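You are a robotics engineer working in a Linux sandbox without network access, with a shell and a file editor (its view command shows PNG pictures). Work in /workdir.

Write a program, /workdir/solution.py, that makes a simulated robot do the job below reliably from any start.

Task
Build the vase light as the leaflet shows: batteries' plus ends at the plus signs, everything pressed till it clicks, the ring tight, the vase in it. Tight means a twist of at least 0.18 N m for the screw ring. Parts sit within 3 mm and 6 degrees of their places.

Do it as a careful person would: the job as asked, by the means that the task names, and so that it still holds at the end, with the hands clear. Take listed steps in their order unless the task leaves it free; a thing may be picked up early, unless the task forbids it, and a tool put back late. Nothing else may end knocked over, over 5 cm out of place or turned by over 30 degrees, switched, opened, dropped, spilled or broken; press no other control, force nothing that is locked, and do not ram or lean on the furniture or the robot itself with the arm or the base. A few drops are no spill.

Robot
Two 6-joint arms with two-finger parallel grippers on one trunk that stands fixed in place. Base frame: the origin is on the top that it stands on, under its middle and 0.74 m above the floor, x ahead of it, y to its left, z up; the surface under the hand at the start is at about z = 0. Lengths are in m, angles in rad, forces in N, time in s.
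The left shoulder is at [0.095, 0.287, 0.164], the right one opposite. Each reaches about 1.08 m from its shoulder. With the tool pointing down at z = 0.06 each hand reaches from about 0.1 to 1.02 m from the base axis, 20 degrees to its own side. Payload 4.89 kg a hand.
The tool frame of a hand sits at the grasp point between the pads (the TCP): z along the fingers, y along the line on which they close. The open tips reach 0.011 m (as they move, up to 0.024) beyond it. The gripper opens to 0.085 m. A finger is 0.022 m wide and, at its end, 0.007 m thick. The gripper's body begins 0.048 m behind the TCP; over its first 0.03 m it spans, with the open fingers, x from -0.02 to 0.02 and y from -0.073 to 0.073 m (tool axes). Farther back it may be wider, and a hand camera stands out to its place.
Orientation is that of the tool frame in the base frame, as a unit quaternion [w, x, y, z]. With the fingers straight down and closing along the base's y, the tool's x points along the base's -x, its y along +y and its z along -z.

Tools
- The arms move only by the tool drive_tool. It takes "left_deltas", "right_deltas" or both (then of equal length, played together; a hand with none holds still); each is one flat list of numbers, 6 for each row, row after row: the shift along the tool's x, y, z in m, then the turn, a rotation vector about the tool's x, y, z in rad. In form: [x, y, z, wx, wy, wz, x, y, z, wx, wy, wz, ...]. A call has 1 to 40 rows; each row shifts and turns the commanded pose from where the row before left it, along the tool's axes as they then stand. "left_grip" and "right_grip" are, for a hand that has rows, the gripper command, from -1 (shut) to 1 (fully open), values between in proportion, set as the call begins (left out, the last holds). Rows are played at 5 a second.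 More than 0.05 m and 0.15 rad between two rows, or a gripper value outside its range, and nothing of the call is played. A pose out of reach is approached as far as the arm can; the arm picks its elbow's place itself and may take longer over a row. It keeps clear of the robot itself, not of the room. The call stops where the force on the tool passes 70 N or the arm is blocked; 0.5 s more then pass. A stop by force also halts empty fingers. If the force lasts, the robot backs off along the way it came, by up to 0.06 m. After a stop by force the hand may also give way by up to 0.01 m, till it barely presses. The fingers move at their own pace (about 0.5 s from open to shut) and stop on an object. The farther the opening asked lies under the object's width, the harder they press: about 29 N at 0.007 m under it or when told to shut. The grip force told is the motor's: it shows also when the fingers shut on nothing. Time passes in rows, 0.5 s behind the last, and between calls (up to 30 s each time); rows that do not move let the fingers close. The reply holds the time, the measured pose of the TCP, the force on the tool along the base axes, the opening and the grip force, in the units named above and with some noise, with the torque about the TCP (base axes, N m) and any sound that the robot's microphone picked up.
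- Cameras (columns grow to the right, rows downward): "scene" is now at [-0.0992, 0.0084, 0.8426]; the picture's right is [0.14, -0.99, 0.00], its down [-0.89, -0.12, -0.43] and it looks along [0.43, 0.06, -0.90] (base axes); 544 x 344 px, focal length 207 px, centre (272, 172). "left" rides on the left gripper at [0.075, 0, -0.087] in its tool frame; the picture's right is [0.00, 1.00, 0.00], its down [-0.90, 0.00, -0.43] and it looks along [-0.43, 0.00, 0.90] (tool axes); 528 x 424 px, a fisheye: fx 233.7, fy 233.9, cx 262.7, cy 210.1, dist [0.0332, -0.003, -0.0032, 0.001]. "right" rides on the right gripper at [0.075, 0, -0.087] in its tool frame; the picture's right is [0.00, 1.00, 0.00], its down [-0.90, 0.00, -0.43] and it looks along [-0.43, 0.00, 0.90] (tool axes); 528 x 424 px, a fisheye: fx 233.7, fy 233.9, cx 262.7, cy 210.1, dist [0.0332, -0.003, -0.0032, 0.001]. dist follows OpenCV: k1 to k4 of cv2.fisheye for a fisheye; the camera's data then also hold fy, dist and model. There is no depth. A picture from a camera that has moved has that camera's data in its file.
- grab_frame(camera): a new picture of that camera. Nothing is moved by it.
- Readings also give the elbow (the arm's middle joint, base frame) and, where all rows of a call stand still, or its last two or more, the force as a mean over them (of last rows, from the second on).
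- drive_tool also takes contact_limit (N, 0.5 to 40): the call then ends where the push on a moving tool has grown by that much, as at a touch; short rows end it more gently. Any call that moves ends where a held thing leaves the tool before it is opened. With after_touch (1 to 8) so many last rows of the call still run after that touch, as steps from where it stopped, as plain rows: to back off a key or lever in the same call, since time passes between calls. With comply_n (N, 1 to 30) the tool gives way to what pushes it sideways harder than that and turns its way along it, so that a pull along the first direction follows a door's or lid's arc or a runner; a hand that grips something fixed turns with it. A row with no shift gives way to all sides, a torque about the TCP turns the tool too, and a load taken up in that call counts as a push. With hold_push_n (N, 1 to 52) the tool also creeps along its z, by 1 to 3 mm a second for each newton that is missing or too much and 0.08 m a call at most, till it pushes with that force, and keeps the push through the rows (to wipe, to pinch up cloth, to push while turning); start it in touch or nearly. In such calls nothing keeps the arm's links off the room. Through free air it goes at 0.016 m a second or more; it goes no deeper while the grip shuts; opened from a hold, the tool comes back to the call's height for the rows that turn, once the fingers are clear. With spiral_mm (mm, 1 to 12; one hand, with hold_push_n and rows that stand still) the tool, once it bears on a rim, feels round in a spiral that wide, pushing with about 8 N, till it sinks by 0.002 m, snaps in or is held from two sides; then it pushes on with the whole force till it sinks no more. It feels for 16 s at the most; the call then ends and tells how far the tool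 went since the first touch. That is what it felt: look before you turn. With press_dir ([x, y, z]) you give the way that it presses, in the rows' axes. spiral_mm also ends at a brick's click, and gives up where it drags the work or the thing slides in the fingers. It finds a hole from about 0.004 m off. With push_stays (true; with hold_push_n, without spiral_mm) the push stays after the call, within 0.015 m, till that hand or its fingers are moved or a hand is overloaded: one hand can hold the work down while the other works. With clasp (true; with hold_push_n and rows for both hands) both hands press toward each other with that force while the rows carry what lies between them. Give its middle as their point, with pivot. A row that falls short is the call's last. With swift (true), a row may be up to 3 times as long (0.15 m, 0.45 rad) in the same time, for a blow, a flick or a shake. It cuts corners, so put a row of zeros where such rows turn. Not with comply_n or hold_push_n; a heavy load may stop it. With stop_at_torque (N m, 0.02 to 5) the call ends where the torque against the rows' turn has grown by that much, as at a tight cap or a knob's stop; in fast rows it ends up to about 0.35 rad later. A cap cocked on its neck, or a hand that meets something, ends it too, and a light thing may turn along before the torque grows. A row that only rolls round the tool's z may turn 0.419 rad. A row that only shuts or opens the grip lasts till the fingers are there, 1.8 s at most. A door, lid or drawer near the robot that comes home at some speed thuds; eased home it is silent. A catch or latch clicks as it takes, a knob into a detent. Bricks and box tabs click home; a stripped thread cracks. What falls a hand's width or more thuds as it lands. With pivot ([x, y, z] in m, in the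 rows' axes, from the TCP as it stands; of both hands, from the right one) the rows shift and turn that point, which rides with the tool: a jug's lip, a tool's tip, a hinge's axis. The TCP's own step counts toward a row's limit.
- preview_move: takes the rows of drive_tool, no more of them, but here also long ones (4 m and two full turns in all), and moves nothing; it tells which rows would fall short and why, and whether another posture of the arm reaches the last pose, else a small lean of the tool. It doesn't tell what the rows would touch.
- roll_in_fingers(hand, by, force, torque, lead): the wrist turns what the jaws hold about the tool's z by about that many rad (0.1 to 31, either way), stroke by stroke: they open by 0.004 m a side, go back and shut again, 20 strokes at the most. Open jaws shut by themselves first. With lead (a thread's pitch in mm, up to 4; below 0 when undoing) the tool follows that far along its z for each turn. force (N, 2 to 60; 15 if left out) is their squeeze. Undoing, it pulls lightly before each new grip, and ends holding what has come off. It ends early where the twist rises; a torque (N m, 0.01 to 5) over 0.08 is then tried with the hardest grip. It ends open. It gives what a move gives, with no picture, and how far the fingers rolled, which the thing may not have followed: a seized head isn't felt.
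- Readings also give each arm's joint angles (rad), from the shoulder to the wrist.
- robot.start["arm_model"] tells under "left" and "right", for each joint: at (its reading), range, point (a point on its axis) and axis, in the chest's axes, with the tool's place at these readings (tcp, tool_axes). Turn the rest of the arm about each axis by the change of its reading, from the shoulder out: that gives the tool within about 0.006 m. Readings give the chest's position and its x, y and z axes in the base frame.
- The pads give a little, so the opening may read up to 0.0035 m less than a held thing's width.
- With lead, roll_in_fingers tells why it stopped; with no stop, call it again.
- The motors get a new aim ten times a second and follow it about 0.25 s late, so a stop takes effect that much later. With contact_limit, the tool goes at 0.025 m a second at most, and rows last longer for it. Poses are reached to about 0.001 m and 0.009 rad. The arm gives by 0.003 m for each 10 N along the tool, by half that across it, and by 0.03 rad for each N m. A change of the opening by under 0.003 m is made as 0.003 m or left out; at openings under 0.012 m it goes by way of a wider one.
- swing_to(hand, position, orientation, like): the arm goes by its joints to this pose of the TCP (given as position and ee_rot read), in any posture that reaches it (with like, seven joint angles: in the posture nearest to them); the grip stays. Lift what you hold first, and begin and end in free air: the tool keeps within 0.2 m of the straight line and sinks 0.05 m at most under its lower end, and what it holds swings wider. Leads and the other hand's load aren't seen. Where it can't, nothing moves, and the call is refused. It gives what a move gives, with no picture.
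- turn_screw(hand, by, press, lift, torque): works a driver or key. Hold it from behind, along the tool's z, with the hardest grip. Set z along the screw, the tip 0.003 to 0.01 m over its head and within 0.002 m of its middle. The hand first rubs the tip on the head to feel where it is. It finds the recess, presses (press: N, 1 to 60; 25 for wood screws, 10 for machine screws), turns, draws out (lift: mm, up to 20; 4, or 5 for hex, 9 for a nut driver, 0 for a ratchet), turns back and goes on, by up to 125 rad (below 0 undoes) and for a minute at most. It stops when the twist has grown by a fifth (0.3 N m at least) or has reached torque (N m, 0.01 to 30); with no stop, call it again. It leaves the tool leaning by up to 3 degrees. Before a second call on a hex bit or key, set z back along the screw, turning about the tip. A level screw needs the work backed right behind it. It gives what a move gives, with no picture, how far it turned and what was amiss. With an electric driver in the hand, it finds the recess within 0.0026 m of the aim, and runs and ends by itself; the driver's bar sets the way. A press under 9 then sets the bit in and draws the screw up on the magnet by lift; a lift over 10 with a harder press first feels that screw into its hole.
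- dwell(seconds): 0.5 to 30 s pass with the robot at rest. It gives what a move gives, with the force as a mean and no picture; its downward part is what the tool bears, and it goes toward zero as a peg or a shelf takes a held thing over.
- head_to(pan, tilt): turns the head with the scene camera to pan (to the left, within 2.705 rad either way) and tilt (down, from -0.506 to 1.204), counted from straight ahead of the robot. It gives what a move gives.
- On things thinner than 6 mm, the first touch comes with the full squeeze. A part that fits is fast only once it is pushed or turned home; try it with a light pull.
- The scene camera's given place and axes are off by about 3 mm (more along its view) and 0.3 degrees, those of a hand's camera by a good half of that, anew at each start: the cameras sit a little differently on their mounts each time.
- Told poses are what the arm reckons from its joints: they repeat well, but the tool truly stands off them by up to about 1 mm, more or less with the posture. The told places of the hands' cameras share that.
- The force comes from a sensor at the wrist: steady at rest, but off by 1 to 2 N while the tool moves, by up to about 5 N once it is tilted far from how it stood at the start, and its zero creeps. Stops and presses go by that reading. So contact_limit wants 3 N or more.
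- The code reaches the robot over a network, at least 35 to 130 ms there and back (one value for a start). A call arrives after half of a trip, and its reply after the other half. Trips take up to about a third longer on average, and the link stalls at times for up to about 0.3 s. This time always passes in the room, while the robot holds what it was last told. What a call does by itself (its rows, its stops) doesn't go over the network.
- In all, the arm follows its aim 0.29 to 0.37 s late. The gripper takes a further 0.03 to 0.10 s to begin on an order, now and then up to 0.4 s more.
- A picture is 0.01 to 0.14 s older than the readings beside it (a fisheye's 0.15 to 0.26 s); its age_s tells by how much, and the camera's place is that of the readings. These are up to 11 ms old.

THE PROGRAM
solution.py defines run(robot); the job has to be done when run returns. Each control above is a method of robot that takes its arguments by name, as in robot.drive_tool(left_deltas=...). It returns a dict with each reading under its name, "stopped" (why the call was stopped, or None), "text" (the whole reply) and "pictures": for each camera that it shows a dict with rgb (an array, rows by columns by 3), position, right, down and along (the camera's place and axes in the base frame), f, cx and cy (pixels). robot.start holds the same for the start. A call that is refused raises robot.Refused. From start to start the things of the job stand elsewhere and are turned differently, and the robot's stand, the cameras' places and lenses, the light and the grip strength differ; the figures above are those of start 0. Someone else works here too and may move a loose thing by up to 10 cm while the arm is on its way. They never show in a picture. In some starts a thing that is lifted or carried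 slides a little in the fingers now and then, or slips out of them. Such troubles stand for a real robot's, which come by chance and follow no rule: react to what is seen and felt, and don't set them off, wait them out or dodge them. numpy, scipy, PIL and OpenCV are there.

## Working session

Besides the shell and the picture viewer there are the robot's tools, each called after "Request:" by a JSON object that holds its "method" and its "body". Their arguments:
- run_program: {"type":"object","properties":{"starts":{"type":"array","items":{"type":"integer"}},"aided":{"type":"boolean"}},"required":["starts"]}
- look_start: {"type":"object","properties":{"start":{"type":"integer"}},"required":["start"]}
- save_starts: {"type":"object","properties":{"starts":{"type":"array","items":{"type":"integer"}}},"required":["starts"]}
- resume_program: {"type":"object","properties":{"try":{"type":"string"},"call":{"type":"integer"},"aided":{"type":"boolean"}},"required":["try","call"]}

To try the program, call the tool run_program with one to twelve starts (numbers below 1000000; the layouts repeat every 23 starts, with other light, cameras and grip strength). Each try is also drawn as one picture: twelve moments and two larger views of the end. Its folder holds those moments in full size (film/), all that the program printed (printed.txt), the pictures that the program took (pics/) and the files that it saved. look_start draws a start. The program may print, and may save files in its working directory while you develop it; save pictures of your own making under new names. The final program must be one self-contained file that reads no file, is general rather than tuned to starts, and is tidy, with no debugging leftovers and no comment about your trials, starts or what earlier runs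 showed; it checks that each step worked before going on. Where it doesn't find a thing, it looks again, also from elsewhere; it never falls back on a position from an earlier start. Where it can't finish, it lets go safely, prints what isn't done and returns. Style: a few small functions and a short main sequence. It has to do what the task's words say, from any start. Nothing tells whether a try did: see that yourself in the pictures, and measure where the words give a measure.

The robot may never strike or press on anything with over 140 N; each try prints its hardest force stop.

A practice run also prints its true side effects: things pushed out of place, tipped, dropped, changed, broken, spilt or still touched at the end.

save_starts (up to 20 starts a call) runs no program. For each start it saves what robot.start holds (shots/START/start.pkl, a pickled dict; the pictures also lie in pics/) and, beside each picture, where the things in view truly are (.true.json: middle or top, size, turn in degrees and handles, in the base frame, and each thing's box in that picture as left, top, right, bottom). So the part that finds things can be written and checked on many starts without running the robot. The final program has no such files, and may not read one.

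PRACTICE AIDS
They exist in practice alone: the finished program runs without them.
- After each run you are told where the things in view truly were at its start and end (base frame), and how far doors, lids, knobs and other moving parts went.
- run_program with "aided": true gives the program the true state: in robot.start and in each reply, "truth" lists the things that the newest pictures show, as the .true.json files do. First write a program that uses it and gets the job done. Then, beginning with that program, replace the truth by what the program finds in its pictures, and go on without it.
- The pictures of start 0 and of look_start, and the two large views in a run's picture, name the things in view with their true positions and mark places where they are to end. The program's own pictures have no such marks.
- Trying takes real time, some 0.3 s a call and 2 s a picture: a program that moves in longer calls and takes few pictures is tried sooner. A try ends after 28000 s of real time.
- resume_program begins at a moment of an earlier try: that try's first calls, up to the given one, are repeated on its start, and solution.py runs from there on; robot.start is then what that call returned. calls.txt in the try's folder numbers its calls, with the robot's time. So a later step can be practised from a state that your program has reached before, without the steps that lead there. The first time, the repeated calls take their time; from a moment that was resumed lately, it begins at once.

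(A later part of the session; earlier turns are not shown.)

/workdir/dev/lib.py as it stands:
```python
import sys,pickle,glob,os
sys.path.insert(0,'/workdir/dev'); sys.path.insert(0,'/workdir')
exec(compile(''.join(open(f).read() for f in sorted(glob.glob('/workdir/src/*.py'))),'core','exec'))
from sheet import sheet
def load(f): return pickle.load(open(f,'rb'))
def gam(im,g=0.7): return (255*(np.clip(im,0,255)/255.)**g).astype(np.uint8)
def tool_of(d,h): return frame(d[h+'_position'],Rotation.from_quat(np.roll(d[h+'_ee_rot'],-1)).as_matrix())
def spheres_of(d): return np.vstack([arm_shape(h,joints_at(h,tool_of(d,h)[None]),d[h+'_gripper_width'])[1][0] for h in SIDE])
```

```bash
cd /workdir; cat src/a_head.py src/b_kit.py src/f_arm.py; cat dev/lg.sh; grep -n "DROP\|^lamp puck:" runs/046_start346/log.txt
```

```text
"""Builds the vase light: batteries, cover, lamp puck, diffuser cap, screw ring, knob and vase.

The hands' cameras find each part by its colours and its outline. The arm that gets at it takes it, feels it
into its place and presses or screws it home. A part that was moved or has fallen is looked for anew.

Lengths are in m, angles in rad, forces in N. A pose is a 4 x 4 matrix in the base frame; a
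thing's own frame lies under its middle, with x along its length.
"""
from copy import copy
from dataclasses import dataclass, replace
from functools import cache, cached_property, partial
from itertools import product

import cv2
import numpy as np
from numpy.linalg import inv, norm
from scipy.ndimage import map_coordinates
from scipy.sparse.csgraph import dijkstra
from scipy.spatial import ConvexHull
from scipy.spatial.distance import cdist
from scipy.spatial.transform import Rotation


class Trouble(Exception):
    """A step did not work."""


# ---------------------------------------------------------------------------- poses

RANDOM = np.random.default_rng(0)
UP = np.array([0.0, 0.0, 1.0])
TOOL_DOWN = np.diag([-1.0, 1.0, -1.0, 1.0])


def frame(position, rotation):
    result = np.zeros(rotation.shape[:-2] + (4, 4))
    result[..., :3, :3], result[..., :3, 3], result[..., 3, 3] = rotation, position, 1.0
    return result


def pose(x=0.0, y=0.0, z=0.0, yaw=0.0, pitch=0.0):
    return frame([x, y, z], Rotation.from_euler("ZY", [yaw, pitch]).as_matrix())


def spins(count):
    return np.array([pose(yaw=yaw) for yaw in np.linspace(0, 2 * np.pi, count, endpoint=False)])


def transformed(by, points):
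    return points @ np.swapaxes(by[..., :3, :3], -1, -2) + by[..., None, :3, 3]


def step_between(a, b):
    """The shift and the rotation vector that lead from pose a to pose b, along a's axes."""
    change = inv(a) @ b
    return np.concatenate([change[..., :3, 3], Rotation.from_matrix(change[..., :3, :3]).as_rotvec()], -1)


def stepped(a, step):
    return a @ frame(step[..., :3], Rotation.from_rotvec(step[..., 3:]).as_matrix())


def line(a, b, spacing=0.04):
    """Poses along the straight way from a to b, without a."""
    step = step_between(a, b)
    count = int(max(norm(step[:3]) / spacing, norm(step[3:]) / 0.14)) + 1
    return stepped(a, np.outer(np.arange(1, count + 1) / count, step))


def apart(a, b):
    return norm(a[:2, 3] - b[:2, 3])

# ---------------------------------------------------------------------------- the kit

@dataclass(frozen=True)
class Part:
    name: str
    size: tuple             # length, width, height
    corner: float           # radius of the outline's corners
    grip_at: tuple          # where the TCP stands to hold it
    handle: tuple           # length and width of what the fingers close on
    seat: tuple = ()        # x, y, z and yaw of its place, in the plinth's frame
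    rests: float = 0        # how high over its place it rests before it is pressed or screwed in
    tipped: float = 0       # 1 if it lies on its side, with x pointing to its top; 2 if it stands on its head

    @property
    def kind(self):
        return self.name.split()[-1]

    @property
    def clicks(self):
        return self.kind in ("battery", "cover", "puck", "knob")

    @property
    def is_round(self):
        return self.size[0] == self.size[1]

    @property
    def forms(self):
        """The part upright, and in each of the ways that it can lie after a fall."""
        return FORMS[self.name]

    def width_in(self, grip):
        return norm(grip[:2, 1] * self.handle)

    def opening_for(self, grip):
        return self.width_in(grip) + 0.013

    def on(self, plinth):
        return plinth @ pose(*self.seat)

    def block(self, place):
        return place, self.size, self.corner


def tipped(part, quarters):
    """A round part after a fall by so many quarter turns."""
    width, _, height = part.size
    if quarters == 1:
        part = replace(part, size=(height, width, width), corner=0.003, handle=(height, width))
    return replace(part, grip_at=(0, 0, max(part.size[2], 0.031) / 2 + 0.016), tipped=quarters)


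def turned_up(part, form):
    """The frame of a less tipped form in that of a fallen part."""
    return pose(z=part.size[2] / 2, pitch=(part.tipped - form.tipped) * np.pi / 2) @ pose(z=-form.size[2] / 2)


COLLAR, SHAFT, BAY = (0.062, 0.012), (0.012, -0.036), (-0.052, 0.012)
PLINTH = Part("plinth", (0.2, 0.11, 0.03), 0.008, (*COLLAR, 0.054), (0.051, 0.051))
# A battery's x points to its plus end.
BATTERY = Part("first battery", (0.05, 0.014, 0.014), 0, (0, 0, 0.028), (0.05, 0.014),
               (-0.068, 0.012, 0.012, np.pi / 2), 0.004)
SECOND_BATTERY = replace(BATTERY, name="second battery", seat=(-0.036, 0.012, 0.012, np.pi / 2))
COVER = Part("battery cover", (0.086, 0.061, 0.019), 0.004, (0, 0, 0.032), (0.03, 0.014), (*BAY, 0.027), 0.0015)
PUCK = Part("lamp puck", (0.032, 0.032, 0.023), 0.016, (0, 0, 0.037), (0.032, 0.032), (*COLLAR, 0.03), 0.009)
CAP = Part("diffuser cap", (0.041, 0.041, 0.015), 0.0205, (0, 0, 0.026), (0.041, 0.041), (*COLLAR, 0.042))
RING = Part("screw ring", (0.056, 0.056, 0.032), 0.028, (0, 0, 0.028), (0.055, 0.055), (*COLLAR, 0.036), 0.004)
KNOB = Part("dimmer knob", (0.022, 0.022, 0.017), 0.011, (0, 0, 0.027), (0.021, 0.021), (*SHAFT, 0.03), 0.0015)
VASE = Part("vase", (0.056, 0.056, 0.115), 0.028, (0, 0, 0.11), (0.034, 0.034), (*COLLAR, 0.06))
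STEPS = [BATTERY, SECOND_BATTERY, COVER, PUCK, CAP, RING, KNOB, VASE]
FORMS = {part.name: [part] for part in (PLINTH, BATTERY, SECOND_BATTERY)}
FORMS |= {part.name: [part, tipped(part, 1), tipped(part, 2)] for part in (PUCK, CAP, RING, KNOB)}
FORMS[COVER.name] = [COVER, replace(COVER, grip_at=(0, 0, 0.029), handle=COVER.size[:2], tipped=2)]
FORMS[VASE.name] = [VASE, replace(tipped(VASE, 1), grip_at=(-0.015, 0, 0.038))]
# Stood on its end and leaning over this far, the cover tips the right way up when it is let go.
LEANING_COVER = replace(COVER, size=(0.1, 0.061, 0.086), tipped=0.88)
THREAD_PITCH, THREAD_ANGLE = 0.002, 4 * np.pi
IN_HOLDER = 0.008   # how high the batteries lie in their holder
ON_HOLDER = 0.011   # how high the holder is
ON_PLINTH = 0.009   # what lies higher than this lies on the plinth
LEAFLET_LEAN = pose(pitch=0.52)


# ---------------------------------------------------------------------------- moving an arm

HOVER, NEAR = 0.15, 0.045  # how far behind its goal the tool stands for a first and a last look
FEEL_FROM = 0.034          # from how far behind its goal it feels its way
STIFFNESS = 2700
OPEN = 0.085
FOLDS = [(-0.1, 1.7), (-0.5, 1.9), (0.2, 1.3), (-0.15, 2.0), (0.2, 1.65)]  # lift and elbow of a waiting arm


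def backed(tool, by):
    return tool @ pose(z=-by)


def approach(tools):
    """For each pose, five poses on the way down to it."""
    return tools[..., None, :, :] @ np.array([pose(z=-by) for by in np.linspace(HOVER, 0, 5)])


def shortest_path(nodes, is_clear):
    """The shortest clear way from the first row of joints to the second, by way of the others; or None."""
    cost = cdist(nodes * JOINT_COST, nodes * JOINT_COST) + 0.15
    for _ in range(150):
        distance, previous = dijkstra(cost, indices=1, return_predecessors=True)
        if np.isinf(distance[0]):
            break
        path = [0]
        while path[-1] != 1:
            path.append(previous[path[-1]])
        blocked = [(a, b) for a, b in zip(path, path[1:])
                   if not is_clear(np.linspace(nodes[a], nodes[b], int(cost[a, b] / 0.04))).all()]
        if not blocked:
            return nodes[path]
        for a, b in blocked:
            cost[a, b] = cost[b, a] = np.inf
    return None


class Arm:
    def __init__(self, robot, hand, room):
        self.robot, self.hand, self.room = robot, hand, room
        self.reading = robot.start
        self.aim = self.tool
        self.opening = self.read("gripper_width")
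        self.other = None       # the other arm
        self.load = None        # the part in the fingers
        self.held = None        # its pose in the tool's frame
        self.taken_from = None  # where it stood
        shot = robot.start["pictures"][hand]
        self.told_mount = inv(self.tool) @ told_camera(shot)
        self.mount_sure, self.mount = find_mount(shot, self.told_mount)
        self.clicked = False
        self.retreat = None     # its shoulder and upper arm, turned as far out of the other's way as they go

    def read(self, name):
        return np.array(self.reading[f"{self.hand}_{name}"])

    @property
    def tool(self):
        return frame(self.read("position"), Rotation.from_quat(np.roll(self.read("ee_rot"), -1)).as_matrix())

    def slid(self):
        """How far the load seems to have slid down in the fingers."""
        return max(self.held[2, 3] - self.load.grip_at[2], 0)

    def spheres(self, tools=None):
        joints = joints_at(self.hand, self.aim[None] if tools is None else tools)
        return arm_shape(self.hand, joints, self.opening, self.load)[1]

    def look(self):
        """A picture of the hand's camera, which also tells how the camera sits or how far the load has slid."""
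        shot = self.robot.grab_frame(camera=self.hand)["pictures"][self.hand]
        if self.opening == OPEN:
            finds = find_mount(shot, self.told_mount), (self.mount_sure, self.mount)
            self.mount_sure, self.mount = max(finds, key=sureness)
        screens = self.room.arm_solids(self)
        screens += [block_solid(*block) for block in CAMERA_POST + [self.room.leaflet_block()]]
        screens += [transformed(self.tool, points) for points in gripper_solids(self.read("gripper_width"))]
        picture = Picture(shot, self.tool @ self.mount, screens)
        if self.load:
            self.held = find_load(picture, self.load, self.tool, self.held)
            picture.hide(picture.open, block_solid(*self.load.block(self.tool @ self.held), margin=0.005))
        return picture

    def drive(self, poses=(), opening=None, rest=0, **options):
        """Plays the poses as rows; tells whether the call was stopped on the way."""
        poses = np.array([self.aim, *poses])
        poses = np.concatenate([poses, poses[[-1] * rest]])
        if opening is not None:
            self.opening = opening
            options[f"{self.hand}_grip"] = float(np.clip(opening / 0.0425 - 1, -1, 1))
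        for first in range(0, len(poses) - 1, 40):
            leg = poses[first:first + 41]
            options[f"{self.hand}_deltas"] = step_between(leg[:-1], leg[1:]).ravel().tolist()
            self.reading = self.robot.drive_tool(**options)
            self.clicked |= any(word in self.reading["text"] for word in ("snap", "click"))
            self.aim = leg[-1]
            if "on the row's line" in self.reading["text"]:
                way = step_between(leg[0], leg[-1])[:3]
                share = step_between(leg[0], self.tool)[:3] @ way / (way @ way)
                self.aim = leg[0] @ pose(*share * way)
            elif self.reading["stopped"] or self.falls_short() or "commanded pose" in self.reading["text"]:
                self.aim = self.tool
            if self.reading["stopped"]:
                return True
        return False

    def falls_short(self):
        """Whether the tool stands farther off its aim than the force on it explains."""
        return norm(step_between(self.aim, self.tool)[:3]) > 0.005 + norm(self.read("contact_force")) / STIFFNESS

    def follow(self, poses, opening=None):
        """A move through free air, which has to arrive with its load."""
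        for _ in range(2):
            stopped = self.drive(poses, opening, rest=2)
            self.check_grip()
            short = norm(step_between(poses[-1], self.tool)[:3])
            if short < 0.003:
                return
            self.aim, poses = self.tool, line(self.tool, poses[-1])
            if stopped or short > 0.02:
                break
        self.bar(poses[-1])
        raise Trouble(f"the {self.hand} hand did not arrive")

    def bar(self, tool):
        self.room.barred.setdefault(self.hand, []).append(joints_at(self.hand, tool))

    def check_grip(self):
        part = self.load
        if part and abs(self.read("gripper_width") - self.opening) > (0.008 if part == PLINTH else 0.004):
            self.load = None
            self.room.lost(part, self.tool)
            raise Trouble(f"the {part.name} is not in the fingers")

    def move(self, goal, opening=None):
        self.follow(line(self.aim, goal), opening)

    def rise(self, height):
        """Goes straight up, as far as it can, till the TCP is this high."""
        if self.aim[2, 3] < height - 0.001:
            self.drive(line(self.aim, pose(z=height - self.aim[2, 3]) @ self.aim), rest=2)
            self.check_grip()

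    def settle(self, goal):
        """Moves to the goal and takes out the last fraction of a millimetre across the tool."""
        self.move(goal)
        for _ in range(2):
            error = step_between(self.tool, goal)
            if norm(error[:2]) > 0.0004:
                self.move(self.aim @ pose(*error[:2], yaw=error[5]))

    def feel(self, depth, force=5.0, spacing=0.003, way=None):
        """Goes straight ahead, or this way, by up to this depth; tells whether it met this force, and eases off."""
        way = self.aim[:3, 2] if way is None else way
        stopped = self.drive(line(self.aim, pose(*way * depth) @ self.aim, spacing), contact_limit=force)
        push = -self.read("contact_force") @ way
        if push > 8:
            self.drive([pose(*way * (3 - push) / STIFFNESS) @ self.aim])
        return stopped or push > force / 2

    def lower(self, goal, way):
        """Feels its way to the goal, where a touch has to be felt twice; tells whether there was one."""
        return all(self.feel((goal - self.aim)[:3, 3] @ way, way=way) and (goal - self.tool)[:3, 3] @ way > 0.002
                   for _ in range(2))

    def clearance(self, joints, blocks, opening, load=None, other=None):
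        """For each row of joints, the room that the arm has; below 0 where it can't stand so."""
        spheres = arm_shape(self.hand, np.nan_to_num(joints), opening, load)[1]
        other = self.other.retreat if other is None else other
        gaps = [gap_to_blocks(spheres[:, COLUMN.stop:], blocks),
                gap_to_blocks(spheres[:, LINKS], CAMERA_POST) - 0.02,
                self.room.gap_to_strange(spheres[:, WRIST]),
                gap_to_spheres(spheres[:, COLUMN.stop:HAND.start], other) - 0.02,
                gap_to_spheres(spheres[:, HAND], other) - 0.037,
                gap_to_spheres(spheres[:, HAND], spheres[:, TRUNK]) - 0.037]
        return np.where(((joints >= JOINT_LOW) & (joints <= JOINT_HIGH)).all(1), np.min(gaps, 0), -1.0)

    def route(self, goal, margin, other):
        """Joint waypoints to the goal that pass over the table's things and by the other spheres, or None."""
        blocks = self.room.blocks()

        def room_at(joints):
            hand = arm_shape(self.hand, np.nan_to_num(joints), self.opening, self.load)[1][:, HAND]
            above = (hand[..., 2] - hand[..., 3]).min(1) - CLUTTER_HEIGHT
            return np.minimum(above, self.clearance(joints, blocks, self.opening, self.load, other))

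        ends = joints_at(self.hand, np.array([self.aim, goal]))
        room_at_ends = room_at(ends)
        if gap_to_spheres(self.spheres(goal[None])[:, COLUMN.stop:], other)[0] < 0.02:
            return None

        def is_clear(joints):
            from_ends = cdist(joints * JOINT_COST, ends * JOINT_COST)
            return room_at(joints) > np.minimum(margin, (room_at_ends - 0.003 + 0.03 * from_ends).min(1))

        vias = ends[RANDOM.integers(2, size=300)] + RANDOM.normal(size=(300, 6)) * [0.6, 0.4, 0.5, 0, 0, 0.8]
        raised = joints_at(self.hand, np.array([pose(z=z) @ tool for z in (0.06, 0.15) for tool in (self.aim, goal)]))
        vias = np.vstack([np.nan_to_num(raised), vias])
        return shortest_path(np.vstack([ends, vias[is_clear(vias)]]), is_clear)

    def run_route(self, waypoints, opening=None):
        poses = []
        for a, b in zip(waypoints, waypoints[1:]):
            tools = arm_shape(self.hand, np.linspace(a, b, 400))[0]
            steps = step_between(tools[:-1], tools[1:])
            rows = np.cumsum(np.maximum(norm(steps[:, :3], axis=1) / 0.043, norm(steps[:, 3:], axis=1) / 0.13))
            count = int(rows[-1]) + 1
            poses += [*tools[1 + np.searchsorted(rows, rows[-1] * np.arange(1, count) / count)], tools[-1], tools[-1]]
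        self.follow(poses[:-1], opening)

    def stands(self):
        """Rows of joints at which this arm can wait, from turned inward to as far outward as it gets."""
        stands, here, column = [], joints_at(self.hand, self.aim), self.other.spheres()[0, COLUMN]
        for heading in np.linspace(-0.8, 2.8, 19) * SIDE[self.hand]:
            folds = np.array([[heading, lift, elbow, 0, 0, here[5]] for lift, elbow in FOLDS])
            free = self.clearance(folds, self.room.blocks(), self.opening, self.load, column) > 0.012
            if not free.any() and (heading - here[0]) * SIDE[self.hand] > 0:
                break
            stands += list(folds[free])
        return np.array(stands or [here])

    def stand_aside(self, spheres, wanted=0.06):
        """Takes this arm away from the spheres, if it is nearer than wanted; tells whether it is clear of them."""
        gap = gap_to_spheres(self.spheres(), spheres)[0]
        if gap < wanted:
            stands, other = self.stands(), self.other.spheres()[0]
            tools, shapes = arm_shape(self.hand, stands, self.opening, self.load)
            away = gap_to_spheres(shapes[:, COLUMN.stop:], spheres)
            way = norm((stands - joints_at(self.hand, self.aim)) * JOINT_COST, axis=1)
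            merit = np.minimum(away, wanted + 0.08) - 0.02 * way
            merit += np.minimum(self.clearance(stands, self.room.blocks(), self.opening, self.load, other), 0.05)
            routes = (self.route(tools[i], 0.008, other) for i in np.argsort(-merit)[:5] if away[i] > gap + 0.01)
            waypoints = next((route for route in routes if route is not None), None)
            if waypoints is not None:
                self.run_route(waypoints)
        return gap_to_spheres(self.spheres()[:, COLUMN.stop:], spheres)[0] > 0.025

    def travel(self, tools, opening=None):
        """Goes to the first of these poses, with the other arm out of the way of them all."""
        needed = joints_at(self.hand, np.array(tools))
        for margin in (0.02, 0.01, 0.005, 0.002):
            spheres = arm_shape(self.hand, needed, self.opening, self.load)[1][:, COLUMN.stop:].reshape(-1, 4)
            if not self.other.stand_aside(spheres):
                self.stand_aside(self.other.spheres()[0], 0.25)
                self.other.stand_aside(spheres)
            waypoints = self.route(tools[0], margin, self.other.spheres()[0])
            if waypoints is not None:
                return self.run_route(waypoints, opening)
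            waypoints = self.route(tools[0], margin, self.other.retreat)
            if waypoints is not None:
                needed = np.vstack([needed, *np.linspace(waypoints[:-1], waypoints[1:], 8)])
        self.bar(tools[0])
        raise Trouble(f"the {self.hand} arm finds no free way")

    def rate(self, ways, blocks, opening, load=None, least=0.002):
        """How well each of these series of poses suits this arm; -inf if it has less than the least room."""
        joints = joints_at(self.hand, ways.reshape(-1, 4, 4))
        room = self.clearance(joints, blocks, opening, load)
        for barred in self.room.barred.get(self.hand, []):
            room[norm(joints - barred, axis=1) < 0.15] = -1
        room = room.reshape(len(ways), -1).min(1)
        joints = np.nan_to_num(joints.reshape(len(ways), -1, 6)[:, 0])
        way = norm((joints - joints_at(self.hand, self.aim)) * JOINT_COST, axis=1)
        stretch = np.maximum(1.0 - joints[:, 2], 0)
        return np.where(room > least, np.minimum(room, 0.03) / 0.01 - way - 2 * stretch, -np.inf)
#!/bin/bash
# lg.sh run from to
awk -v a=$2 -v b=$3 '/^#[0-9]+ /{n=substr($1,2)+0} n>=a&&n<=b' /workdir/runs/*$1/log.txt | sed 's/; the commanded pose.*//; s/^ *//; s/, /,/g' | cut -c1-${4:-175}
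118:DROP:  lamp puck [ 0.31 -0.18  0.2 ]
121:lamp puck: the lamp puck is not in the fingers
129:lamp puck: the lamp puck has fallen over
153:lamp puck: the lamp puck is not in the fingers
164:lamp puck: the lamp puck has fallen over
172:lamp puck: the lamp puck has fallen over
195:lamp puck: the left hand did not arrive
201:lamp puck: something is in the way under the lamp puck
207:lamp puck: something is in the way under the lamp puck
212:lamp puck: the left hand did not arrive
217:lamp puck: the left hand did not arrive
222:lamp puck: the left hand did not arrive
227:lamp puck: the left hand did not arrive
```

```bash
cd /workdir; cat src/e_room.py src/c_body.py
```

```text
# ---------------------------------------------------------------------------- what stands where

# How sure a picture has to be of a part in a new place; the parts that are easiest to tell come first.
SURE = {PLINTH: 0.55, VASE: 0.42, RING: 0.5, COVER: 0.6, BATTERY: 0.55, SECOND_BATTERY: 0.55,
        PUCK: 0.6, CAP: 0.6, KNOB: 0.58}
CLUTTER_HEIGHT = 0.11
OWN_GROUND = 0.17   # this far round the kit's parts, nothing else stands on the table


class Room:
    def __init__(self, robot):
        self.robot = robot
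        self.arms = []
        self.table = self.leaflet = None
        self.places = {}        # the poses of the loose parts, as far as they are known
        self.first_seen = {}    # where they stood at first
        self.last_seen = {}     # where the lost ones were
        self.fitted = []
        self.jammed = None      # a part that lies in its place, but would not be pressed home
        self.snags = []         # blocks where a fingertip ran into something
        self.barred = {}        # for each hand, joints that turned out not to be reachable
        self.bare = np.zeros(TABLE_GRID.shape[:2], bool)
        self.holder = self.bare.copy()      # where the batteries' holder stands, which looks like wood

    def leaflet_block(self):
        """The leaflet without its lowest strip, against which a part may have rolled."""
        return self.leaflet @ LEAFLET_LEAN @ pose(0.05, 0, 0.025), (0.1, 0.43, 0.285), 0.0

    def blocks(self, without=()):
        """All that the arms have to keep clear of; leaving out the plinth also leaves out what is fitted on it."""
        walls = [(self.table @ pose(0.52, 0, -1), (1.0, 6.0, 3.0), 0.0),
                 (self.table @ pose(0, 0.8, -1), (6.0, 1.0, 3.0), 0.0)]
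        places = {part: place for part, place in self.places.items() if part not in without}
        if PLINTH in places:
            places.update({part: part.on(places[PLINTH]) for part in self.fitted})
        parts = [part.block(place) for part, place in places.items()]
        return CAMERA_POST + [self.leaflet_block()] + walls + self.snags + parts

    def gap_to_strange(self, spheres):
        """For each set of spheres, the smallest gap to what may stand beyond the kit's own ground."""
        within = [OWN_GROUND - norm(spheres[..., :2] - place[:2, 3], axis=-1) for place in self.first_seen.values()]
        return (np.max([spheres[..., 2] - CLUTTER_HEIGHT, *within], axis=0) - spheres[..., 3]).min(-1)

    def bare_spots(self, radius):
        """The points on the kit's own ground that have nothing within this radius."""
        disc = cv2.getStructuringElement(cv2.MORPH_ELLIPSE, (2 * round(radius / CELL) + 1,) * 2)
        spots = TABLE_GRID[cv2.filter2D(np.float32(self.bare), -1, disc / disc.sum()) > 0.98]
        spheres = np.insert(spots + 0.01 * UP, 3, radius, axis=1)[:, None]
        return spots[(gap_to_blocks(spheres, self.blocks()) > 0) & (self.gap_to_strange(spheres) > 0.01)]

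    def has_been_bare(self, place):
        return blurred(self.bare, 0.01 / CELL)[cells_of(place[:3, 3])] > 0.25

    def can_slide(self, way):
        """Whether the plinth stays on the bare table and off all things as it goes through these poses."""
        rim = np.array([[x, y, 0.015] for x in np.linspace(-0.1, 0.1, 9) for y in np.linspace(-0.055, 0.055, 5)])
        points = transformed(np.array([self.places[PLINTH], *way]), rim)
        gaps = gap_to_blocks(np.insert(points, 3, 0.0, axis=2), self.blocks(without=[PLINTH]))
        beyond = (np.abs(transformed(inv(self.places[PLINTH]), points[-1])[:, :2]) > [0.125, 0.08]).any(1)
        return gaps[1:].min() > min(gaps[0], 0.035) - 0.002 and self.bare[cells_of(points[-1, beyond])].all()

    def is_in_seat(self, part):
        """Whether a loose part lies in its place on the plinth."""
        if part not in self.places or PLINTH not in self.places:
            return False
        off = step_between(part.on(self.places[PLINTH]), self.places[part])
        turn = 0 if part.is_round else np.sin(off[5]) if part == COVER else off[5]
        return norm(off[:2]) < 0.005 and abs(off[2] - part.rests / 2) < part.rests / 2 + 0.005 and abs(turn) < 0.15

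    def is_perched(self, part):
        """Whether a part has fallen on the batteries' holder, where it may lie higher and at any slant."""
        point = self.places[part][:3, 3]
        return self.was_lost(part) and self.holder[cells_of(point)] and IN_HOLDER != point[2] < 2 * ON_HOLDER

    def lost(self, part, near):
        self.places.pop(part, None)
        self.last_seen[part.forms[0]] = near

    def form_of(self, part):
        """The part as it was last seen to stand or lie."""
        return next((form for form in part.forms if form in self.places), part)

    def arm_solids(self, looking=None):
        balls = np.vstack([arm.spheres()[0, :HAND.start if arm is looking else None] for arm in self.arms])
        return [ball[:3] + BALL * (ball[3] + 0.004) for ball in balls]

    def map_bare_table(self, picture):
        for part, place in self.places.items():
            if part.kind == "battery" and place[2, 3] == IN_HOLDER:
                self.holder |= norm(TABLE_GRID - place[:3, 3], axis=2) < 0.05
        self.bare = (self.bare | (picture.map_of("wood") > 0.7)) & ~self.holder

    def view_of(self, picture, part):
        """The picture, but if it is for the plinth, without what lies loose on it."""
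        on_it = [block_solid(*other.block(place), margin=0.004)
                 for other, place in self.places.items() if place[2, 3] > ON_PLINTH]
        return picture.without(on_it) if part == PLINTH and on_it else picture

    def find(self, picture, part, guess):
        """Like find_part, but the battery that is already fitted is not taken for the other one."""
        sure, place = find_part(self.view_of(picture, part), part, guess, self.fitted if part == PLINTH else ())
        if part == SECOND_BATTERY and BATTERY in self.fitted and PLINTH in self.places:
            sure *= norm(step_between(BATTERY.on(self.places[PLINTH]), place) * [0.7, 1, 0, 0, 0, 0.03]) > 0.011
        return sure, place

    def was_lost(self, part):
        return part.forms[0] in self.last_seen

    def guesses(self, picture, part):
        """Where the picture may show the part: anywhere on the table, and if it was lost, also on the plinth."""
        is_battery, was_lost = part.kind == "battery", self.was_lost(part)
        height = IN_HOLDER if is_battery and not was_lost else 0.0
        guesses = [best_guess(self.view_of(picture, part), part, height, self.blocks(without=part.forms))]
        if is_battery and was_lost and guesses[0] is not None and self.holder[cells_of(guesses[0][:3, 3])]:
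            guesses[0][2, 3] = IN_HOLDER / 2
        if was_lost and part != PLINTH and PLINTH in self.places:
            plinth = self.places[PLINTH]
            taken = [other.block(other.on(plinth)) for other in self.fitted if other != COVER or part.tipped]
            guesses.append(best_guess(picture, part, 0.022 if is_battery else 0.03, taken))
            if not part.tipped:
                guesses.append(part.on(plinth) @ pose(z=part.rests))
        return [guess for guess in guesses if guess is not None]

    def find_anew(self, picture, part):
        """Like find, but wherever the part may be."""
        others = [place for other, place in self.places.items() if other != part and PLINTH not in (part, other)]
        turns = spins(12 if part.tipped == 1 else 1)
        finds = [self.find(picture, part, guess @ turn) for guess in self.guesses(picture, part) for turn in turns]
        finds = [(sure, place) for sure, place in finds
                 if picture.in_view(part, place) > 0.6 and all(apart(place, other) > 0.008 for other in others)
                 and (not part.tipped or place[2, 3] > ON_PLINTH or self.has_been_bare(place))]
        return max(finds, key=sureness, default=(0, None))

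    def follow_up(self, picture, part, found):
        """For a part that shows badly in its place: the better of that find and a new one, if it is good enough."""
        anew = self.find_anew(picture, part)
        if anew[0] > found[0] and not (part.tipped and apart(anew[1], found[1]) < 0.012):
            found = anew
        if found[0] > SURE[part.forms[0]] * (0.6 if apart(found[1], self.places[part]) < 0.12 else 1):
            self.places[part] = found[1]
            return True
        return False

    def discover(self, picture, part):
        """Looks all over the picture for a part whose place isn't known; a lost one may lie any way up."""
        forms = part.forms if self.was_lost(part) else [part]
        sure, place, form = max([(*self.find_anew(picture, form), form) for form in forms], key=sureness)
        if sure > SURE[part]:
            self.places[form] = place
            self.first_seen.setdefault(part, place)

    def notice(self, picture, wanted=None):
        """Takes the places of the loose parts from a picture; gives the known ones that it shows."""
        away = self.fitted + [arm.load.forms[0] for arm in self.arms if arm.load]
        finds = {part: self.find(picture, part, place) for part, place in self.places.items()
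                 if part == wanted or picture.in_view(part, place) > 0.5}
        seen = [part for part in finds if finds[part][0] > SURE[part.forms[0]]]
        self.places.update({part: finds[part][1] for part in seen})
        for part in [self.form_of(part) for part in SURE if part not in away]:
            if part not in self.places:
                self.discover(picture, part)
            elif part in finds and part not in seen and self.follow_up(picture, part, finds[part]):
                seen.append(part)
        self.map_bare_table(picture)
        return seen

    def locate(self, arm, part, closely=False):
        """Looks from where the hand stands; tells whether the part is there as it was. If not seen, it is lost."""
        picture, place = arm.look(), self.places[part]
        if closely and self.was_lost(part) and part.kind in UPTURNED_WEIGHT:
            heights = (0, ON_HOLDER) if self.is_perched(part) else (place[2, 3],)
            sure, found, form = find_form(picture, part, [pose(z=z - place[2, 3]) @ place for z in heights])
            if sure > 0.4:
                del self.places[part]
                self.places[form] = found
                return form == part
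        if part not in self.notice(picture, part):
            self.lost(part, place)
        return part in self.places

    def shows_vase(self, arm):
        """Whether the vase's colour shows over the ring, if faintly, as the ring shines through it."""
        return arm.look().likeness(marks_of(VASE)[:1], VASE.on(self.places[PLINTH])[None])[0] > 0.19

    def look_at(self, arms, point):
        """Takes a picture from high over this point, with the hand that gets there best."""
        cameras = np.array([pose(point[0, 3] + x, point[1, 3] + y, z) for z in (0.3, 0.36)
                            for x in np.linspace(-0.1, 0.1, 5) for y in np.linspace(-0.1, 0.1, 5)])
        tools = (cameras[:, None] @ spins(12) @ TOOL_DOWN @ pose(-0.04)).reshape(-1, 4, 4)
        off = norm((tools @ pose(0.04))[:, :2, 3] - point[:2, 3], axis=1)
        merit = np.array([arm.rate(tools[:, None], self.blocks(), OPEN, arm.load) - 10 * off for arm in arms])
        if np.isfinite(merit).any():
            which, best = np.unravel_index(np.argmax(merit + RANDOM.uniform(0, 0.3, merit.shape)), merit.shape)
            arms[which].travel([tools[best]], None if arms[which].load else OPEN)
            self.notice(arms[which].look())

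    def viewpoints(self):
        return [self.leaflet @ pose(-ahead, left) for ahead, left in
                [(0.26, 0.36), (0.26, -0.08), (0.42, 0.14), (0.1, 0.2), (0.45, 0.5), (0.42, -0.25), (0.05, 0.55)]]

    def survey(self, tried):
        """Finds the table and the leaflet with the head's camera, and then the parts in front of the leaflet."""
        for arm in self.arms:
            arm.rise(arm.aim[2, 3] + (0.02 if tried else 0.1))
        if tried:
            pan, tilt = self.robot.start["head pan, tilt"]
            self.robot.head_to(pan=pan - 0.15 * tried * (-1) ** tried, tilt=tilt)
        shot = self.robot.grab_frame(camera="scene")["pictures"]["scene"]
        scene = Picture(shot, told_camera(shot), self.arm_solids())
        self.table = find_table(scene)
        self.leaflet = find_leaflet(scene, self.table)
        self.map_bare_table(scene)
        for arm in self.arms:
            arm.retreat = arm_shape(arm.hand, arm.stands()[-1:])[1][0, TRUNK]
        for point in self.viewpoints()[:2]:
            self.look_at(self.arms, point)

    def search(self, arms, part):
        """The part's pose; if it isn't known, looks for it from one place after another."""
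        points = self.viewpoints()
        if part in self.last_seen:
            near = self.last_seen[part]
            points = [near] + sorted(points + [near], key=lambda point: apart(point, near))
        for point in points:
            if self.form_of(part) not in self.places:
                self.look_at(arms, point)
        if part not in self.places:
            raise Trouble(f"the {part.name} " + ("has fallen over" if self.form_of(part).tipped else "is not seen"))
        return self.places[part]

# ---------------------------------------------------------------------------- the robot's shape

SIDE = {"left": 1, "right": -1}
UPPER_ARM, FOREARM, WRIST_STEP, WRIST_ASIDE, HAND_LENGTH = 0.425, 0.392, 0.1, 0.134, 0.242
FINGERTIPS = 0.024  # how far the shut fingers reach beyond the TCP
# Joints are counted as: heading, lift, elbow, and the hand's pitch, tilt and roll.
JOINT_LOW = np.array([-2.9, -1.5, 0.3, -1.0, -1.0, -2.9])
JOINT_HIGH = np.array([2.9, 1.8, 2.73, 1.0, 1.0, 2.9])
JOINT_COST = np.array([1.0, 0.8, 0.6, 0.5, 0.5, 0.3])
# Groups of an arm's spheres.
COLUMN, TRUNK, LINKS, WRIST, HAND = slice(0, 3), slice(0, 13), slice(3, 31), slice(20, 35), slice(24, None)


def shoulder_of(hand):
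    return np.array([0.06, 0.42 * SIDE[hand], 0.164])


def joints_at(hand, tools):
    """The joints, elbow up, that reach these poses of the TCP; NaN where there are none."""
    wrist = tools[..., :3, 3] - HAND_LENGTH * tools[..., :3, 2] - shoulder_of(hand)
    with np.errstate(invalid="ignore"):
        out = np.sqrt(wrist[..., 0] ** 2 + wrist[..., 1] ** 2 - WRIST_ASIDE ** 2)
        heading = np.angle((wrist[..., 0] + 1j * wrist[..., 1]) * (np.nan_to_num(out) + 1j * SIDE[hand] * WRIST_ASIDE))
        turned = Rotation.from_euler("z", -heading) * Rotation.from_matrix((tools @ TOOL_DOWN)[..., :3, :3])
        pitch, tilt, roll = turned.as_euler("YXZ").T
        ahead, above = out - WRIST_STEP * np.cos(pitch), wrist[..., 2] + WRIST_STEP * np.sin(pitch)
        elbow = np.arccos((ahead ** 2 + above ** 2 - UPPER_ARM ** 2 - FOREARM ** 2) / (2 * UPPER_ARM * FOREARM))
    lift = np.arctan2(ahead, above) - np.arctan2(FOREARM * np.sin(elbow), UPPER_ARM + FOREARM * np.cos(elbow))
    return np.stack([heading, lift, elbow, pitch, tilt, roll], -1)


def hand_spheres(opening, load):
    """Rows of x, y, z and radius that cover the gripper, its camera and its load, in the tool's frame."""
    spheres = [(0, 0, z, 0.042) for z in (-0.26, -0.22, -0.18, -0.14, -0.1)]
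    spheres += [(0.075, 0, -0.1, 0.028), (0.04, 0, -0.115, 0.025), (-0.04, 0, -0.125, 0.025)]
    for side in (-1, 1):
        pad = side * opening / 2
        spheres += [(0, side * 0.052, -0.064, 0.022), (0, pad + side * 0.016, -0.035, 0.018),
                    (0, pad + side * 0.004, -0.008, 0.013), (0, pad + side * 0.002, 0.012, 0.012)]
    if load:
        radius = max(load.size[:2]) / 2
        spheres += [(0, 0, load.grip_at[2] - share * load.size[2], radius) for share in (0.3, 0.6)]
    return np.array(spheres)


def arm_shape(hand, joints, opening=0.085, load=None):
    """For each row of joints: the TCP's pose, and spheres that cover the whole arm."""
    heading, lift, elbow, pitch = (joints[:, i, None] for i in range(4))
    ahead = np.hstack([np.cos(heading), np.sin(heading), 0 * heading])
    inward = SIDE[hand] * np.cross(ahead, UP)
    shoulder = shoulder_of(hand) + 0 * ahead
    bend = shoulder + UPPER_ARM * (ahead * np.sin(lift) + UP * np.cos(lift))
    wrist = bend + FOREARM * (ahead * np.sin(lift + elbow) + UP * np.cos(lift + elbow))
    knee = wrist + WRIST_ASIDE * inward
    flange = knee + WRIST_STEP * (ahead * np.cos(pitch) - UP * np.sin(pitch))
    turned = Rotation.from_euler("z", joints[:, 0]) * Rotation.from_euler("YXZ", joints[:, 3:])
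    axes = turned.as_matrix() @ TOOL_DOWN[:3, :3]
    tools = frame(flange + HAND_LENGTH * axes[..., 2], axes)
    links = [(shoulder - 0.13 * UP, shoulder, 0.064, 3),
             (shoulder + 0.05 * inward, shoulder + 0.158 * inward, 0.06, 3),
             (shoulder + 0.138 * inward, bend + 0.138 * inward, 0.054, 7),
             (bend + 0.03 * inward, bend + 0.16 * inward, 0.06, 3),
             (bend, wrist + 0.09 * (wrist - bend), 0.043, 8),
             (wrist - 0.03 * inward, knee, 0.042, 4),
             (knee, flange, 0.042, 3)]
    covers = hand_spheres(opening, load)
    centres = [np.linspace(a, b, count, axis=1) for a, b, _, count in links] + [transformed(tools, covers[:, :3])]
    radii = np.concatenate([[radius] * count for *_, radius, count in links] + [covers[:, 3]])
    return tools, np.dstack([np.hstack(centres), np.tile(radii, (len(joints), 1))])


def gap_to_spheres(spheres, others):
    """For each set of spheres, the smallest gap to the others (one set for all, or one for each)."""
    a, b = spheres[..., :3], others[..., :3]
    squared = (a * a).sum(-1)[..., None] + (b * b).sum(-1)[..., None, :] - 2 * a @ np.swapaxes(b, -1, -2)
    return (np.sqrt(np.abs(squared)) - spheres[..., 3, None] - others[..., None, :, 3]).min((-1, -2))


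def gap_to_blocks(spheres, blocks):
    """The same for blocks, each given by the pose of its foot, its size and its corner radius."""
    gap = np.full(len(spheres), np.inf)
    for foot, size, corner in blocks:
        half = np.array(size) / 2
        outside = np.abs(transformed(inv(foot), spheres[..., :3]) - half * UP) - half + [corner, corner, 0]
        sideways = norm(np.maximum(outside[..., :2], 0), axis=-1) - corner
        distance = np.hypot(np.maximum(sideways, 0), np.maximum(outside[..., 2], 0))
        gap = np.minimum(gap, (distance - spheres[..., 3]).min(-1))
    return gap


CAMERA_POST = [(pose(), (0.095, 0.095, 0.09), 0.047),
               (pose(-0.025, 0, 0.085), (0.2, 0.056, 0.018), 0.0),
               (pose(0, 0, 0.1, pitch=-0.24), (0.05, 0.04, 0.28), 0.02),
               (pose(-0.07, 0, 0.35, pitch=-0.1), (0.07, 0.05, 0.6), 0.025)]
```

```bash
cd /workdir; sed -n 115,215p runs/046_start346/log.txt | sed 's/; the commanded pose.*//; s/^ *//; s/, /,/g' | cut -c1-210; ls runs/046_start346 runs/046_start346/film
```

```text
#83 t147 l grasp<take<fetch n1 [0.3785,-0.1615,0.0375] F [-0.3,0.3,0.1] w 0.0316 41.1
#84 t149 l move<fetch n6 [0.3789,-0.1617,0.1878] F [0.0,0.0,-1.2] w 0.0316 41.2
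#85 t150 l travel<home_in<over_seat n3 [0.3143,-0.1761,0.2028] F [0.4,0.6,-0.7] w 0.0316 42.0
DROP:  lamp puck [ 0.31 -0.18  0.2 ]
#86 t152 l travel<home_in<over_seat n4 [0.2493,-0.1833,0.2178] F [0.3,0.1,-0.6] w 0.0443 0.1 heard: thud
#87 t154 l travel<home_in<over_seat n1 [0.2493,-0.1833,0.2178] F [0.3,0.0,-0.3] w 0.0 29.9
lamp puck: the lamp puck is not in the fingers
#88 t156 l travel<look_at<search n6 [0.2098,-0.1833,0.3006] F [0.6,0.6,-1.2] w 0.0853 0.1
#89 pic left lamp puck ['look_at','search']
moved lamp puck ([0.379,-0.161,0.012],-82.0,0) -> ([0.325,-0.15,0.016],25.0,90)
seen pli(-0.2 -1.1 -0.2d) kno(-0.1 -2.2) cap(1.6 1.1) rin(0.1 -2.6)
#90 t158 l travel<look_at<search n4 [0.21,-0.1831,0.3604] F [0.3,0.0,-0.9] w 0.0853 0.1
#91 pic left lamp puck ['look_at','search']
seen pli(-0.1 -1.0 -0.2d) kno(0.7 -1.7) vas(-1.9 1.4) cap(1.4 0.8) rin(0.0 -2.4) puc~+NEW[ 0.321 -0.154  0.03 ](-5.6 -2.1 -88.6d)
lamp puck: the lamp puck has fallen over
#92 t164 l travel<home_in<come_over n18 [0.3393,-0.1903,0.2122] F [0.1,0.3,-0.2] w 0.0451 0.0
#93 pic left lamp puck ['home_in','come_over','turn_up']
seen pli(-0.1 -0.8 -0.1d) cap(1.8 0.7) puc~+MOVED[ 0.233 -0.132  0.031](-75.9 55.8 -152.7d)!WRONG
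#94 t168 l travel<home_in<come_over n11 [0.2089,-0.1632,0.2138] F [0.2,0.6,-1.1] w 0.0451 0.0
#95 pic left lamp puck ['home_in','come_over','turn_up']
seen pli(-0.7 -1.1 -0.1d) kno(-0.2 -1.9) cap(2.0 0.6) puc~(-77.9 58.1 -153.3d)!WRONG
#96 t170 l move<home_in<come_over n5 [0.2057,-0.1617,0.1101] F [-0.1,0.7,-0.1] w 0.0451 0.2
#97 pic left lamp puck ['home_in','come_over','turn_up']
form: puck 1->1 0.59 yaw 86 z33 true 90 off 95
#98 t173 l move<home_in<come_over n5 [0.2092,-0.1633,0.2139] F [-0.4,0.5,-0.1] w 0.0451 0.1
#99 t176 l travel<home_in<come_over n14 [0.2612,-0.1615,0.2155] F [-0.5,0.3,-0.4] w 0.0451 0.0
#100 pic left lamp puck ['home_in','come_over','turn_up']
seen pli(0.0 -1.2 -0.1d) kno(0.1 -1.8) cap(1.0 1.3) puc~(-82.1 53.5 -66.3d)!WRONG
#101 t179 l move<home_in<come_over n5 [0.2582,-0.1625,0.1109] F [-0.1,0.2,-0.7] w 0.0451 0.1
#102 pic left lamp puck ['home_in','come_over','turn_up']
form: puck 1->1 0.56 yaw 1 z32 true 90 off 101
#103 t181 l move<home_in<come_over n4 [0.2254,-0.1346,0.1098] F [0.2,-0.1,-0.2] w 0.0451 0.1
#104 t183 l move<turn_up n5 [0.2253,-0.1344,0.2143] F [-0.4,0.0,-0.9] w 0.0451 0.0
#105 t185 l travel<turn_up n8 [0.3123,-0.2064,0.1698] F [-2.1,3.7,0.2] w 0.0451 0.0
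#106 t187 l move<settle<grasp n5 [0.2513,-0.1558,0.0852] F [-1.2,3.2,0.2] w 0.0451 0.0
#107 t188 l move<settle<grasp n3 [0.2516,-0.1563,0.0846] F [-1.4,3.7,0.5] w 0.0451 0.0
#108 t192 l feel<lower<grasp n12 [0.2341,-0.1413,0.0601] F [-1.8,3.5,0.0] w 0.0451 0.1
#109 t193 l grasp<turn_up n1 [0.2341,-0.1413,0.06] F [-1.6,3.1,0.0] w 0.0 33.7
lamp puck: the lamp puck is not in the fingers
#110 t195 l rise<back_off n6 [0.2343,-0.1416,0.2011] F [-1.6,4.2,-0.3] w 0.0 33.7
#111 t198 l travel<look_at<search n9 [0.2549,-0.176,0.3607] F [-0.1,0.1,-1.0] w 0.0853 0.1
#112 pic left lamp puck ['look_at','search']
seen pli(0.7 -1.5 -0.1d) kno(0.6 -2.6) vas(0.2 1.5) rin(0.9 -2.6) cap(1.4 2.1)
#113 t200 l travel<look_at<search n3 [0.2549,-0.176,0.3606] F [-0.1,0.3,-0.8] w 0.0853 0.0
#114 pic left lamp puck ['look_at','search']
seen pli(0.7 -1.7 -0.1d) kno(0.5 -2.8) vas(-0.3 2.0) rin(1.4 -2.3) cap(1.6 2.1)
#115 t203 l travel<look_at<search n6 [0.2422,-0.0452,0.3602] F [0.6,-0.1,-0.4] w 0.0853 0.0
#116 pic left lamp puck ['look_at','search']
seen pli(-0.0 -0.8 -0.3d) kno(0.7 -0.7) cap(1.3 1.2) puc~+NEW[ 0.317 -0.137  0.03 ](-2.2 15.2 3.3d)!WRONG
lamp puck: the lamp puck has fallen over
#117 t208 l travel<home_in<come_over n15 [0.2824,-0.1562,0.2129] F [0.1,0.8,0.3] w 0.0451 0.0
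#118 pic left lamp puck ['home_in','come_over','turn_up']
seen pli(-0.6 -0.4 -0.0d) kno(0.3 -0.8) cap(1.4 0.6)
not seen lamp puck
#119 t211 l travel<look_at<search n5 [0.2828,-0.1572,0.3008] F [-0.1,0.6,-0.9] w 0.0853 0.1
#120 pic left lamp puck ['look_at','search']
seen pli(-0.1 -0.9 -0.2d) kno(0.5 -1.7) vas(-0.0 2.0) cap(1.5 1.1) puc~+NEW[ 0.236 -0.138  0.031](-75.8 48.7 103.0d)!WRONG
lamp puck: the lamp puck has fallen over
#121 t216 l travel<home_in<come_over n16 [0.2609,-0.1694,0.213] F [0.1,0.5,-0.1] w 0.0451 0.0
#122 pic left lamp puck ['home_in','come_over','turn_up']
seen pli(-0.1 -1.3 -0.2d) puc~(-81.7 55.1 111.0d)!WRONG
#123 t218 l move<home_in<come_over n5 [0.2571,-0.1626,0.1084] F [0.2,0.1,-0.2] w 0.0451 0.1
#124 pic left lamp puck ['home_in','come_over','turn_up']
form: puck 1->1 0.58 yaw 6 z30 true 90 off 102
#125 t221 l move<home_in<come_over n5 [0.2617,-0.1694,0.2132] F [0.1,0.0,-0.6] w 0.0451 0.0
#126 t222 l travel<home_in<come_over n4 [0.257,-0.1575,0.2126] F [-0.3,-0.7,-0.6] w 0.0451 0.0
#127 pic left lamp puck ['home_in','come_over','turn_up']
seen pli(-0.2 -0.8 -0.2d) kno(0.6 -1.0) cap(1.4 1.0) puc~(-82.6 56.2 116.8d)!WRONG
#128 t225 l move<home_in<come_over n5 [0.2584,-0.1585,0.1085] F [0.0,-0.2,-0.4] w 0.0451 0.2
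#129 pic left lamp puck ['home_in','come_over','turn_up']
form: puck 1->1 0.53 yaw -2 z30 true 90 off 103
#130 t227 l move<home_in<come_over n4 [0.2242,-0.133,0.1086] F [0.5,-0.2,-0.3] w 0.0451 0.0
#131 t228 l move<settle<grasp n3 [0.2243,-0.1328,0.0969] F [-0.3,-0.1,-0.1] w 0.0451 0.1
#132 t230 l move<settle<grasp n3 [0.2233,-0.1325,0.0972] F [-0.3,-0.1,-0.1] w 0.0451 0.1
#133 t233 l feel<lower<grasp n12 [0.2233,-0.1326,0.0631] F [-0.1,0.0,-0.1] w 0.0451 0.0
#134 t234 l grasp<turn_up n1 [0.2229,-0.133,0.0641] F [-2.1,0.4,2.4] w 0.0143 41.4
#135 t236 l move<turn_up n6 [0.2232,-0.1325,0.2133] F [-0.1,0.7,-8.7] w 0.014 41.7
#136 t242 l travel<set_down<turn_up n25 [0.3153,-0.0851,0.1823] F [-0.4,0.6,-8.5] w 0.014 41.5
#137 t244 l move<set_down<turn_up n5 [0.317,-0.0871,0.0808] F [-4.2,4.5,29.7] w 0.014 41.6
#138 t245 l move<set_down<turn_up n3 [0.3167,-0.0874,0.0801] F [-3.8,3.3,59.6] w 0.014 41.3
lamp puck: the left hand did not arrive
#139 t247 l rise<back_off n5 [0.3162,-0.0865,0.1719] F [0.2,0.8,-8.9] w 0.014 41.7
#140 t251 l travel<set_down<put_back n14 [0.3159,-0.0907,0.1813] F [0.0,0.3,-8.9] w 0.014 41.4
#141 t252 l move<set_down<put_back n5 [0.3158,-0.0895,0.0662] F [1.8,2.3,-4.1] w 0.014 42.1
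#142 t254 l feel<lower<set_down n16 [0.3155,-0.0897,0.0588] F [0.4,0.7,-2.3] w 0.014 42.0 stopped in row 5 (left hand): the force on the tool changed by as much as was asked
#143 t255 l feel<lower<set_down n13 [0.3155,-0.0896,0.0588] F [0.2,0.7,-2.3] w 0.014 42.0 stopped in row 3 (left hand): the force on the tool changed by as much as was asked
lamp puck: something is in the way under the lamp puck
#144 t257 l rise<back_off n6 [0.3154,-0.0902,0.2002] F [0.6,-0.4,-8.6] w 0.014 41.8
#145 t265 l travel<set_down<put_back n33 [0.2504,-0.0347,0.1825] F [-0.2,-0.1,-8.8] w 0.014 41.4
#146 t267 l move<set_down<put_back n5 [0.2506,-0.0351,0.0665] F [0.6,-2.8,-3.6] w 0.014 42.5
#147 t268 l feel<lower<set_down n16 [0.2504,-0.0361,0.0605] F [-0.4,-0.2,-2.9] w 0.014 42.4 stopped in row 5 (left hand): the force on the tool changed by as much as was asked
#148 t270 l feel<lower<set_down n14 [0.2503,-0.0359,0.0605] F [0.1,-0.7,-2.7] w 0.014 42.1 stopped in row 3 (left hand): the force on the tool changed by as much as was asked
lamp puck: something is in the way under the lamp puck
#149 t272 l rise<back_off n6 [0.2497,-0.035,0.1999] F [0.0,0.1,-8.7] w 0.014 41.7
#150 t275 l travel<set_down<put_back n12 [0.3153,-0.0902,0.1813] F [-0.2,0.4,-8.7] w 0.014 41.5
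#151 t276 l move<set_down<put_back n5 [0.315,-0.0908,0.0721] F [-2.6,3.7,12.0] w 0.0165 42.0
#152 t278 l move<set_down<put_back n3 [0.3153,-0.0909,0.0719] F [-5.3,2.5,26.2] w 0.0165 42.2
lamp puck: the left hand did not arrive
#153 t280 l rise<back_off n6 [0.3165,-0.0909,0.1874] F [0.1,0.4,-8.7] w 0.014 41.7
#154 t282 l travel<set_down<put_back n7 [0.3152,-0.0855,0.1814] F [-0.1,-0.2,-8.6] w 0.014 41.6
#155 t284 l move<set_down<put_back n5 [0.317,-0.087,0.0804] F [1.6,1.9,28.3] w 0.014 41.3
runs/046_start346:
calls.txt
film
film.png
log.txt
p003.pkl
p005.pkl
p007.pkl
p009.pkl
p011.pkl
p019.pkl
p021.pkl
p030.pkl
p032.pkl
p039.pkl
p041.pkl
p053.pkl
p055.pkl
p063.pkl
p065.pkl
p075.pkl
p077.pkl
p089.pkl
p091.pkl
p093.pkl
p095.pkl
p097.pkl
p100.pkl
p102.pkl
p112.pkl
p114.pkl
p116.pkl
p118.pkl
p120.pkl
p122.pkl
p124.pkl
p127.pkl
p129.pkl
pics
printed.txt
solution.py

runs/046_start346/film:
00_0s.png
01_16s.png
02_40s.png
03_61s.png
04_78s.png
05_107s.png
06_134s.png
07_168s.png
08_200s.png
09_236s.png
10_295s.png
11_333s.png
```

```bash
cd /workdir/dev; export OMP_NUM_THREADS=1 OPENBLAS_NUM_THREADS=1; python3 pv.py 046_start346 91 93 97 120; cat pv.py | head -30
```

```text
91 ['pli v1.00 s0.87 l0.92', 'kno v1.00 s0.72 l0.96', 'vas v0.73 s0.70 l0.74', 'rin v1.00 s0.48 l0.88', 'cap v1.00 s0.96 l0.96'] ['plinth', 'knob', 'vase', 'cap', 'ring']
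93 ['pli v1.00 s0.86 l0.91', 'cap v0.98 s0.96 l0.96', 'puc v1.00 s0.51 l0.72'] ['plinth', 'cap', 'puck']
97 ['pli v0.78 s0.75 l0.89', 'kno v1.00 s0.90 l0.90', 'puc v1.00 s0.44 l0.90'] ['plinth', 'knob', 'puck']
120 ['pli v1.00 s0.86 l0.91', 'kno v1.00 s0.79 l0.94', 'vas v1.00 s0.72 l0.72', 'rin v0.15 s0.05 l0.64', 'cap v1.00 s0.96 l0.96'] ['plinth', 'knob', 'vase', 'cap']
# pv.py run n... : pictures with the open mask, known places and what find gives
from data import *
import lib
def rebuild(d):
    room=Room(None); room.table,room.leaflet=d['table'],d['leaflet']; room.places={PARTS[k]:v for k,v in d['places'].items()}; room.fitted=[PARTS[k] for k in d['fitted']]
    room.last_seen={PARTS[k]:v for k,v in d.get('last_seen',{}).items()}
    class R:
        def grab_frame(s,camera): return dict(pictures={camera:d['pic']})
    for h,a in d['arms'].items():
        arm=Arm.__new__(Arm); arm.__dict__.update(a); arm.robot,arm.hand,arm.room,arm.reading=R(),h,room,d['pose']; arm.load=PARTS.get(a['load']); arm.mount_sure=9; arm.told_mount=a['mount']; room.arms.append(arm)
    arm=[a for a in room.arms if a.hand==d['camera']][0]
    return room,arm
if __name__=='__main__':
    ims=[]
    for a in sys.argv[1:]:
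        if not a.isdigit(): run_=glob.glob(f'/workdir/runs/*{a}')[-1]; continue
        d=load(f'{run_}/p{int(a):03d}.pkl'); room,arm=rebuild(d); P=arm.look(); im=gam(P.shot['rgb'])[:,:,::-1].copy()
        cv2.drawContours(im,cv2.findContours(np.uint8(P.open),cv2.RETR_LIST,cv2.CHAIN_APPROX_SIMPLE)[0],-1,(255,128,0),1); txt=[]
        for p,pl in list(room.places.items()):
            v=P.in_view(p,pl)
            if v>.05:
                s,f=room.find(P,p,pl); txt.append(f'{p.kind[:3]} v{v:.2f} s{s:.2f} l{P.likeness(marks_at(p,f[2,3]),f[None])[0]:.2f}')
                for r in P.match_edges(shapes_of(p,room.fitted if p==PLINTH else ()),f,2): cv2.circle(im,tuple(np.int32(P.pixels(r[None,:3])[0].round())),1,(0,0,255) if r[7]>2 else (255,0,255),-1)
        print(a,txt,[p.kind for p in room.notice(P)]); cv2.putText(im,a,(5,20),0,.6,(0,255,255),2); ims.append(im)
    sheet('/tmp/a.png',ims,min(3,len(ims)))
```

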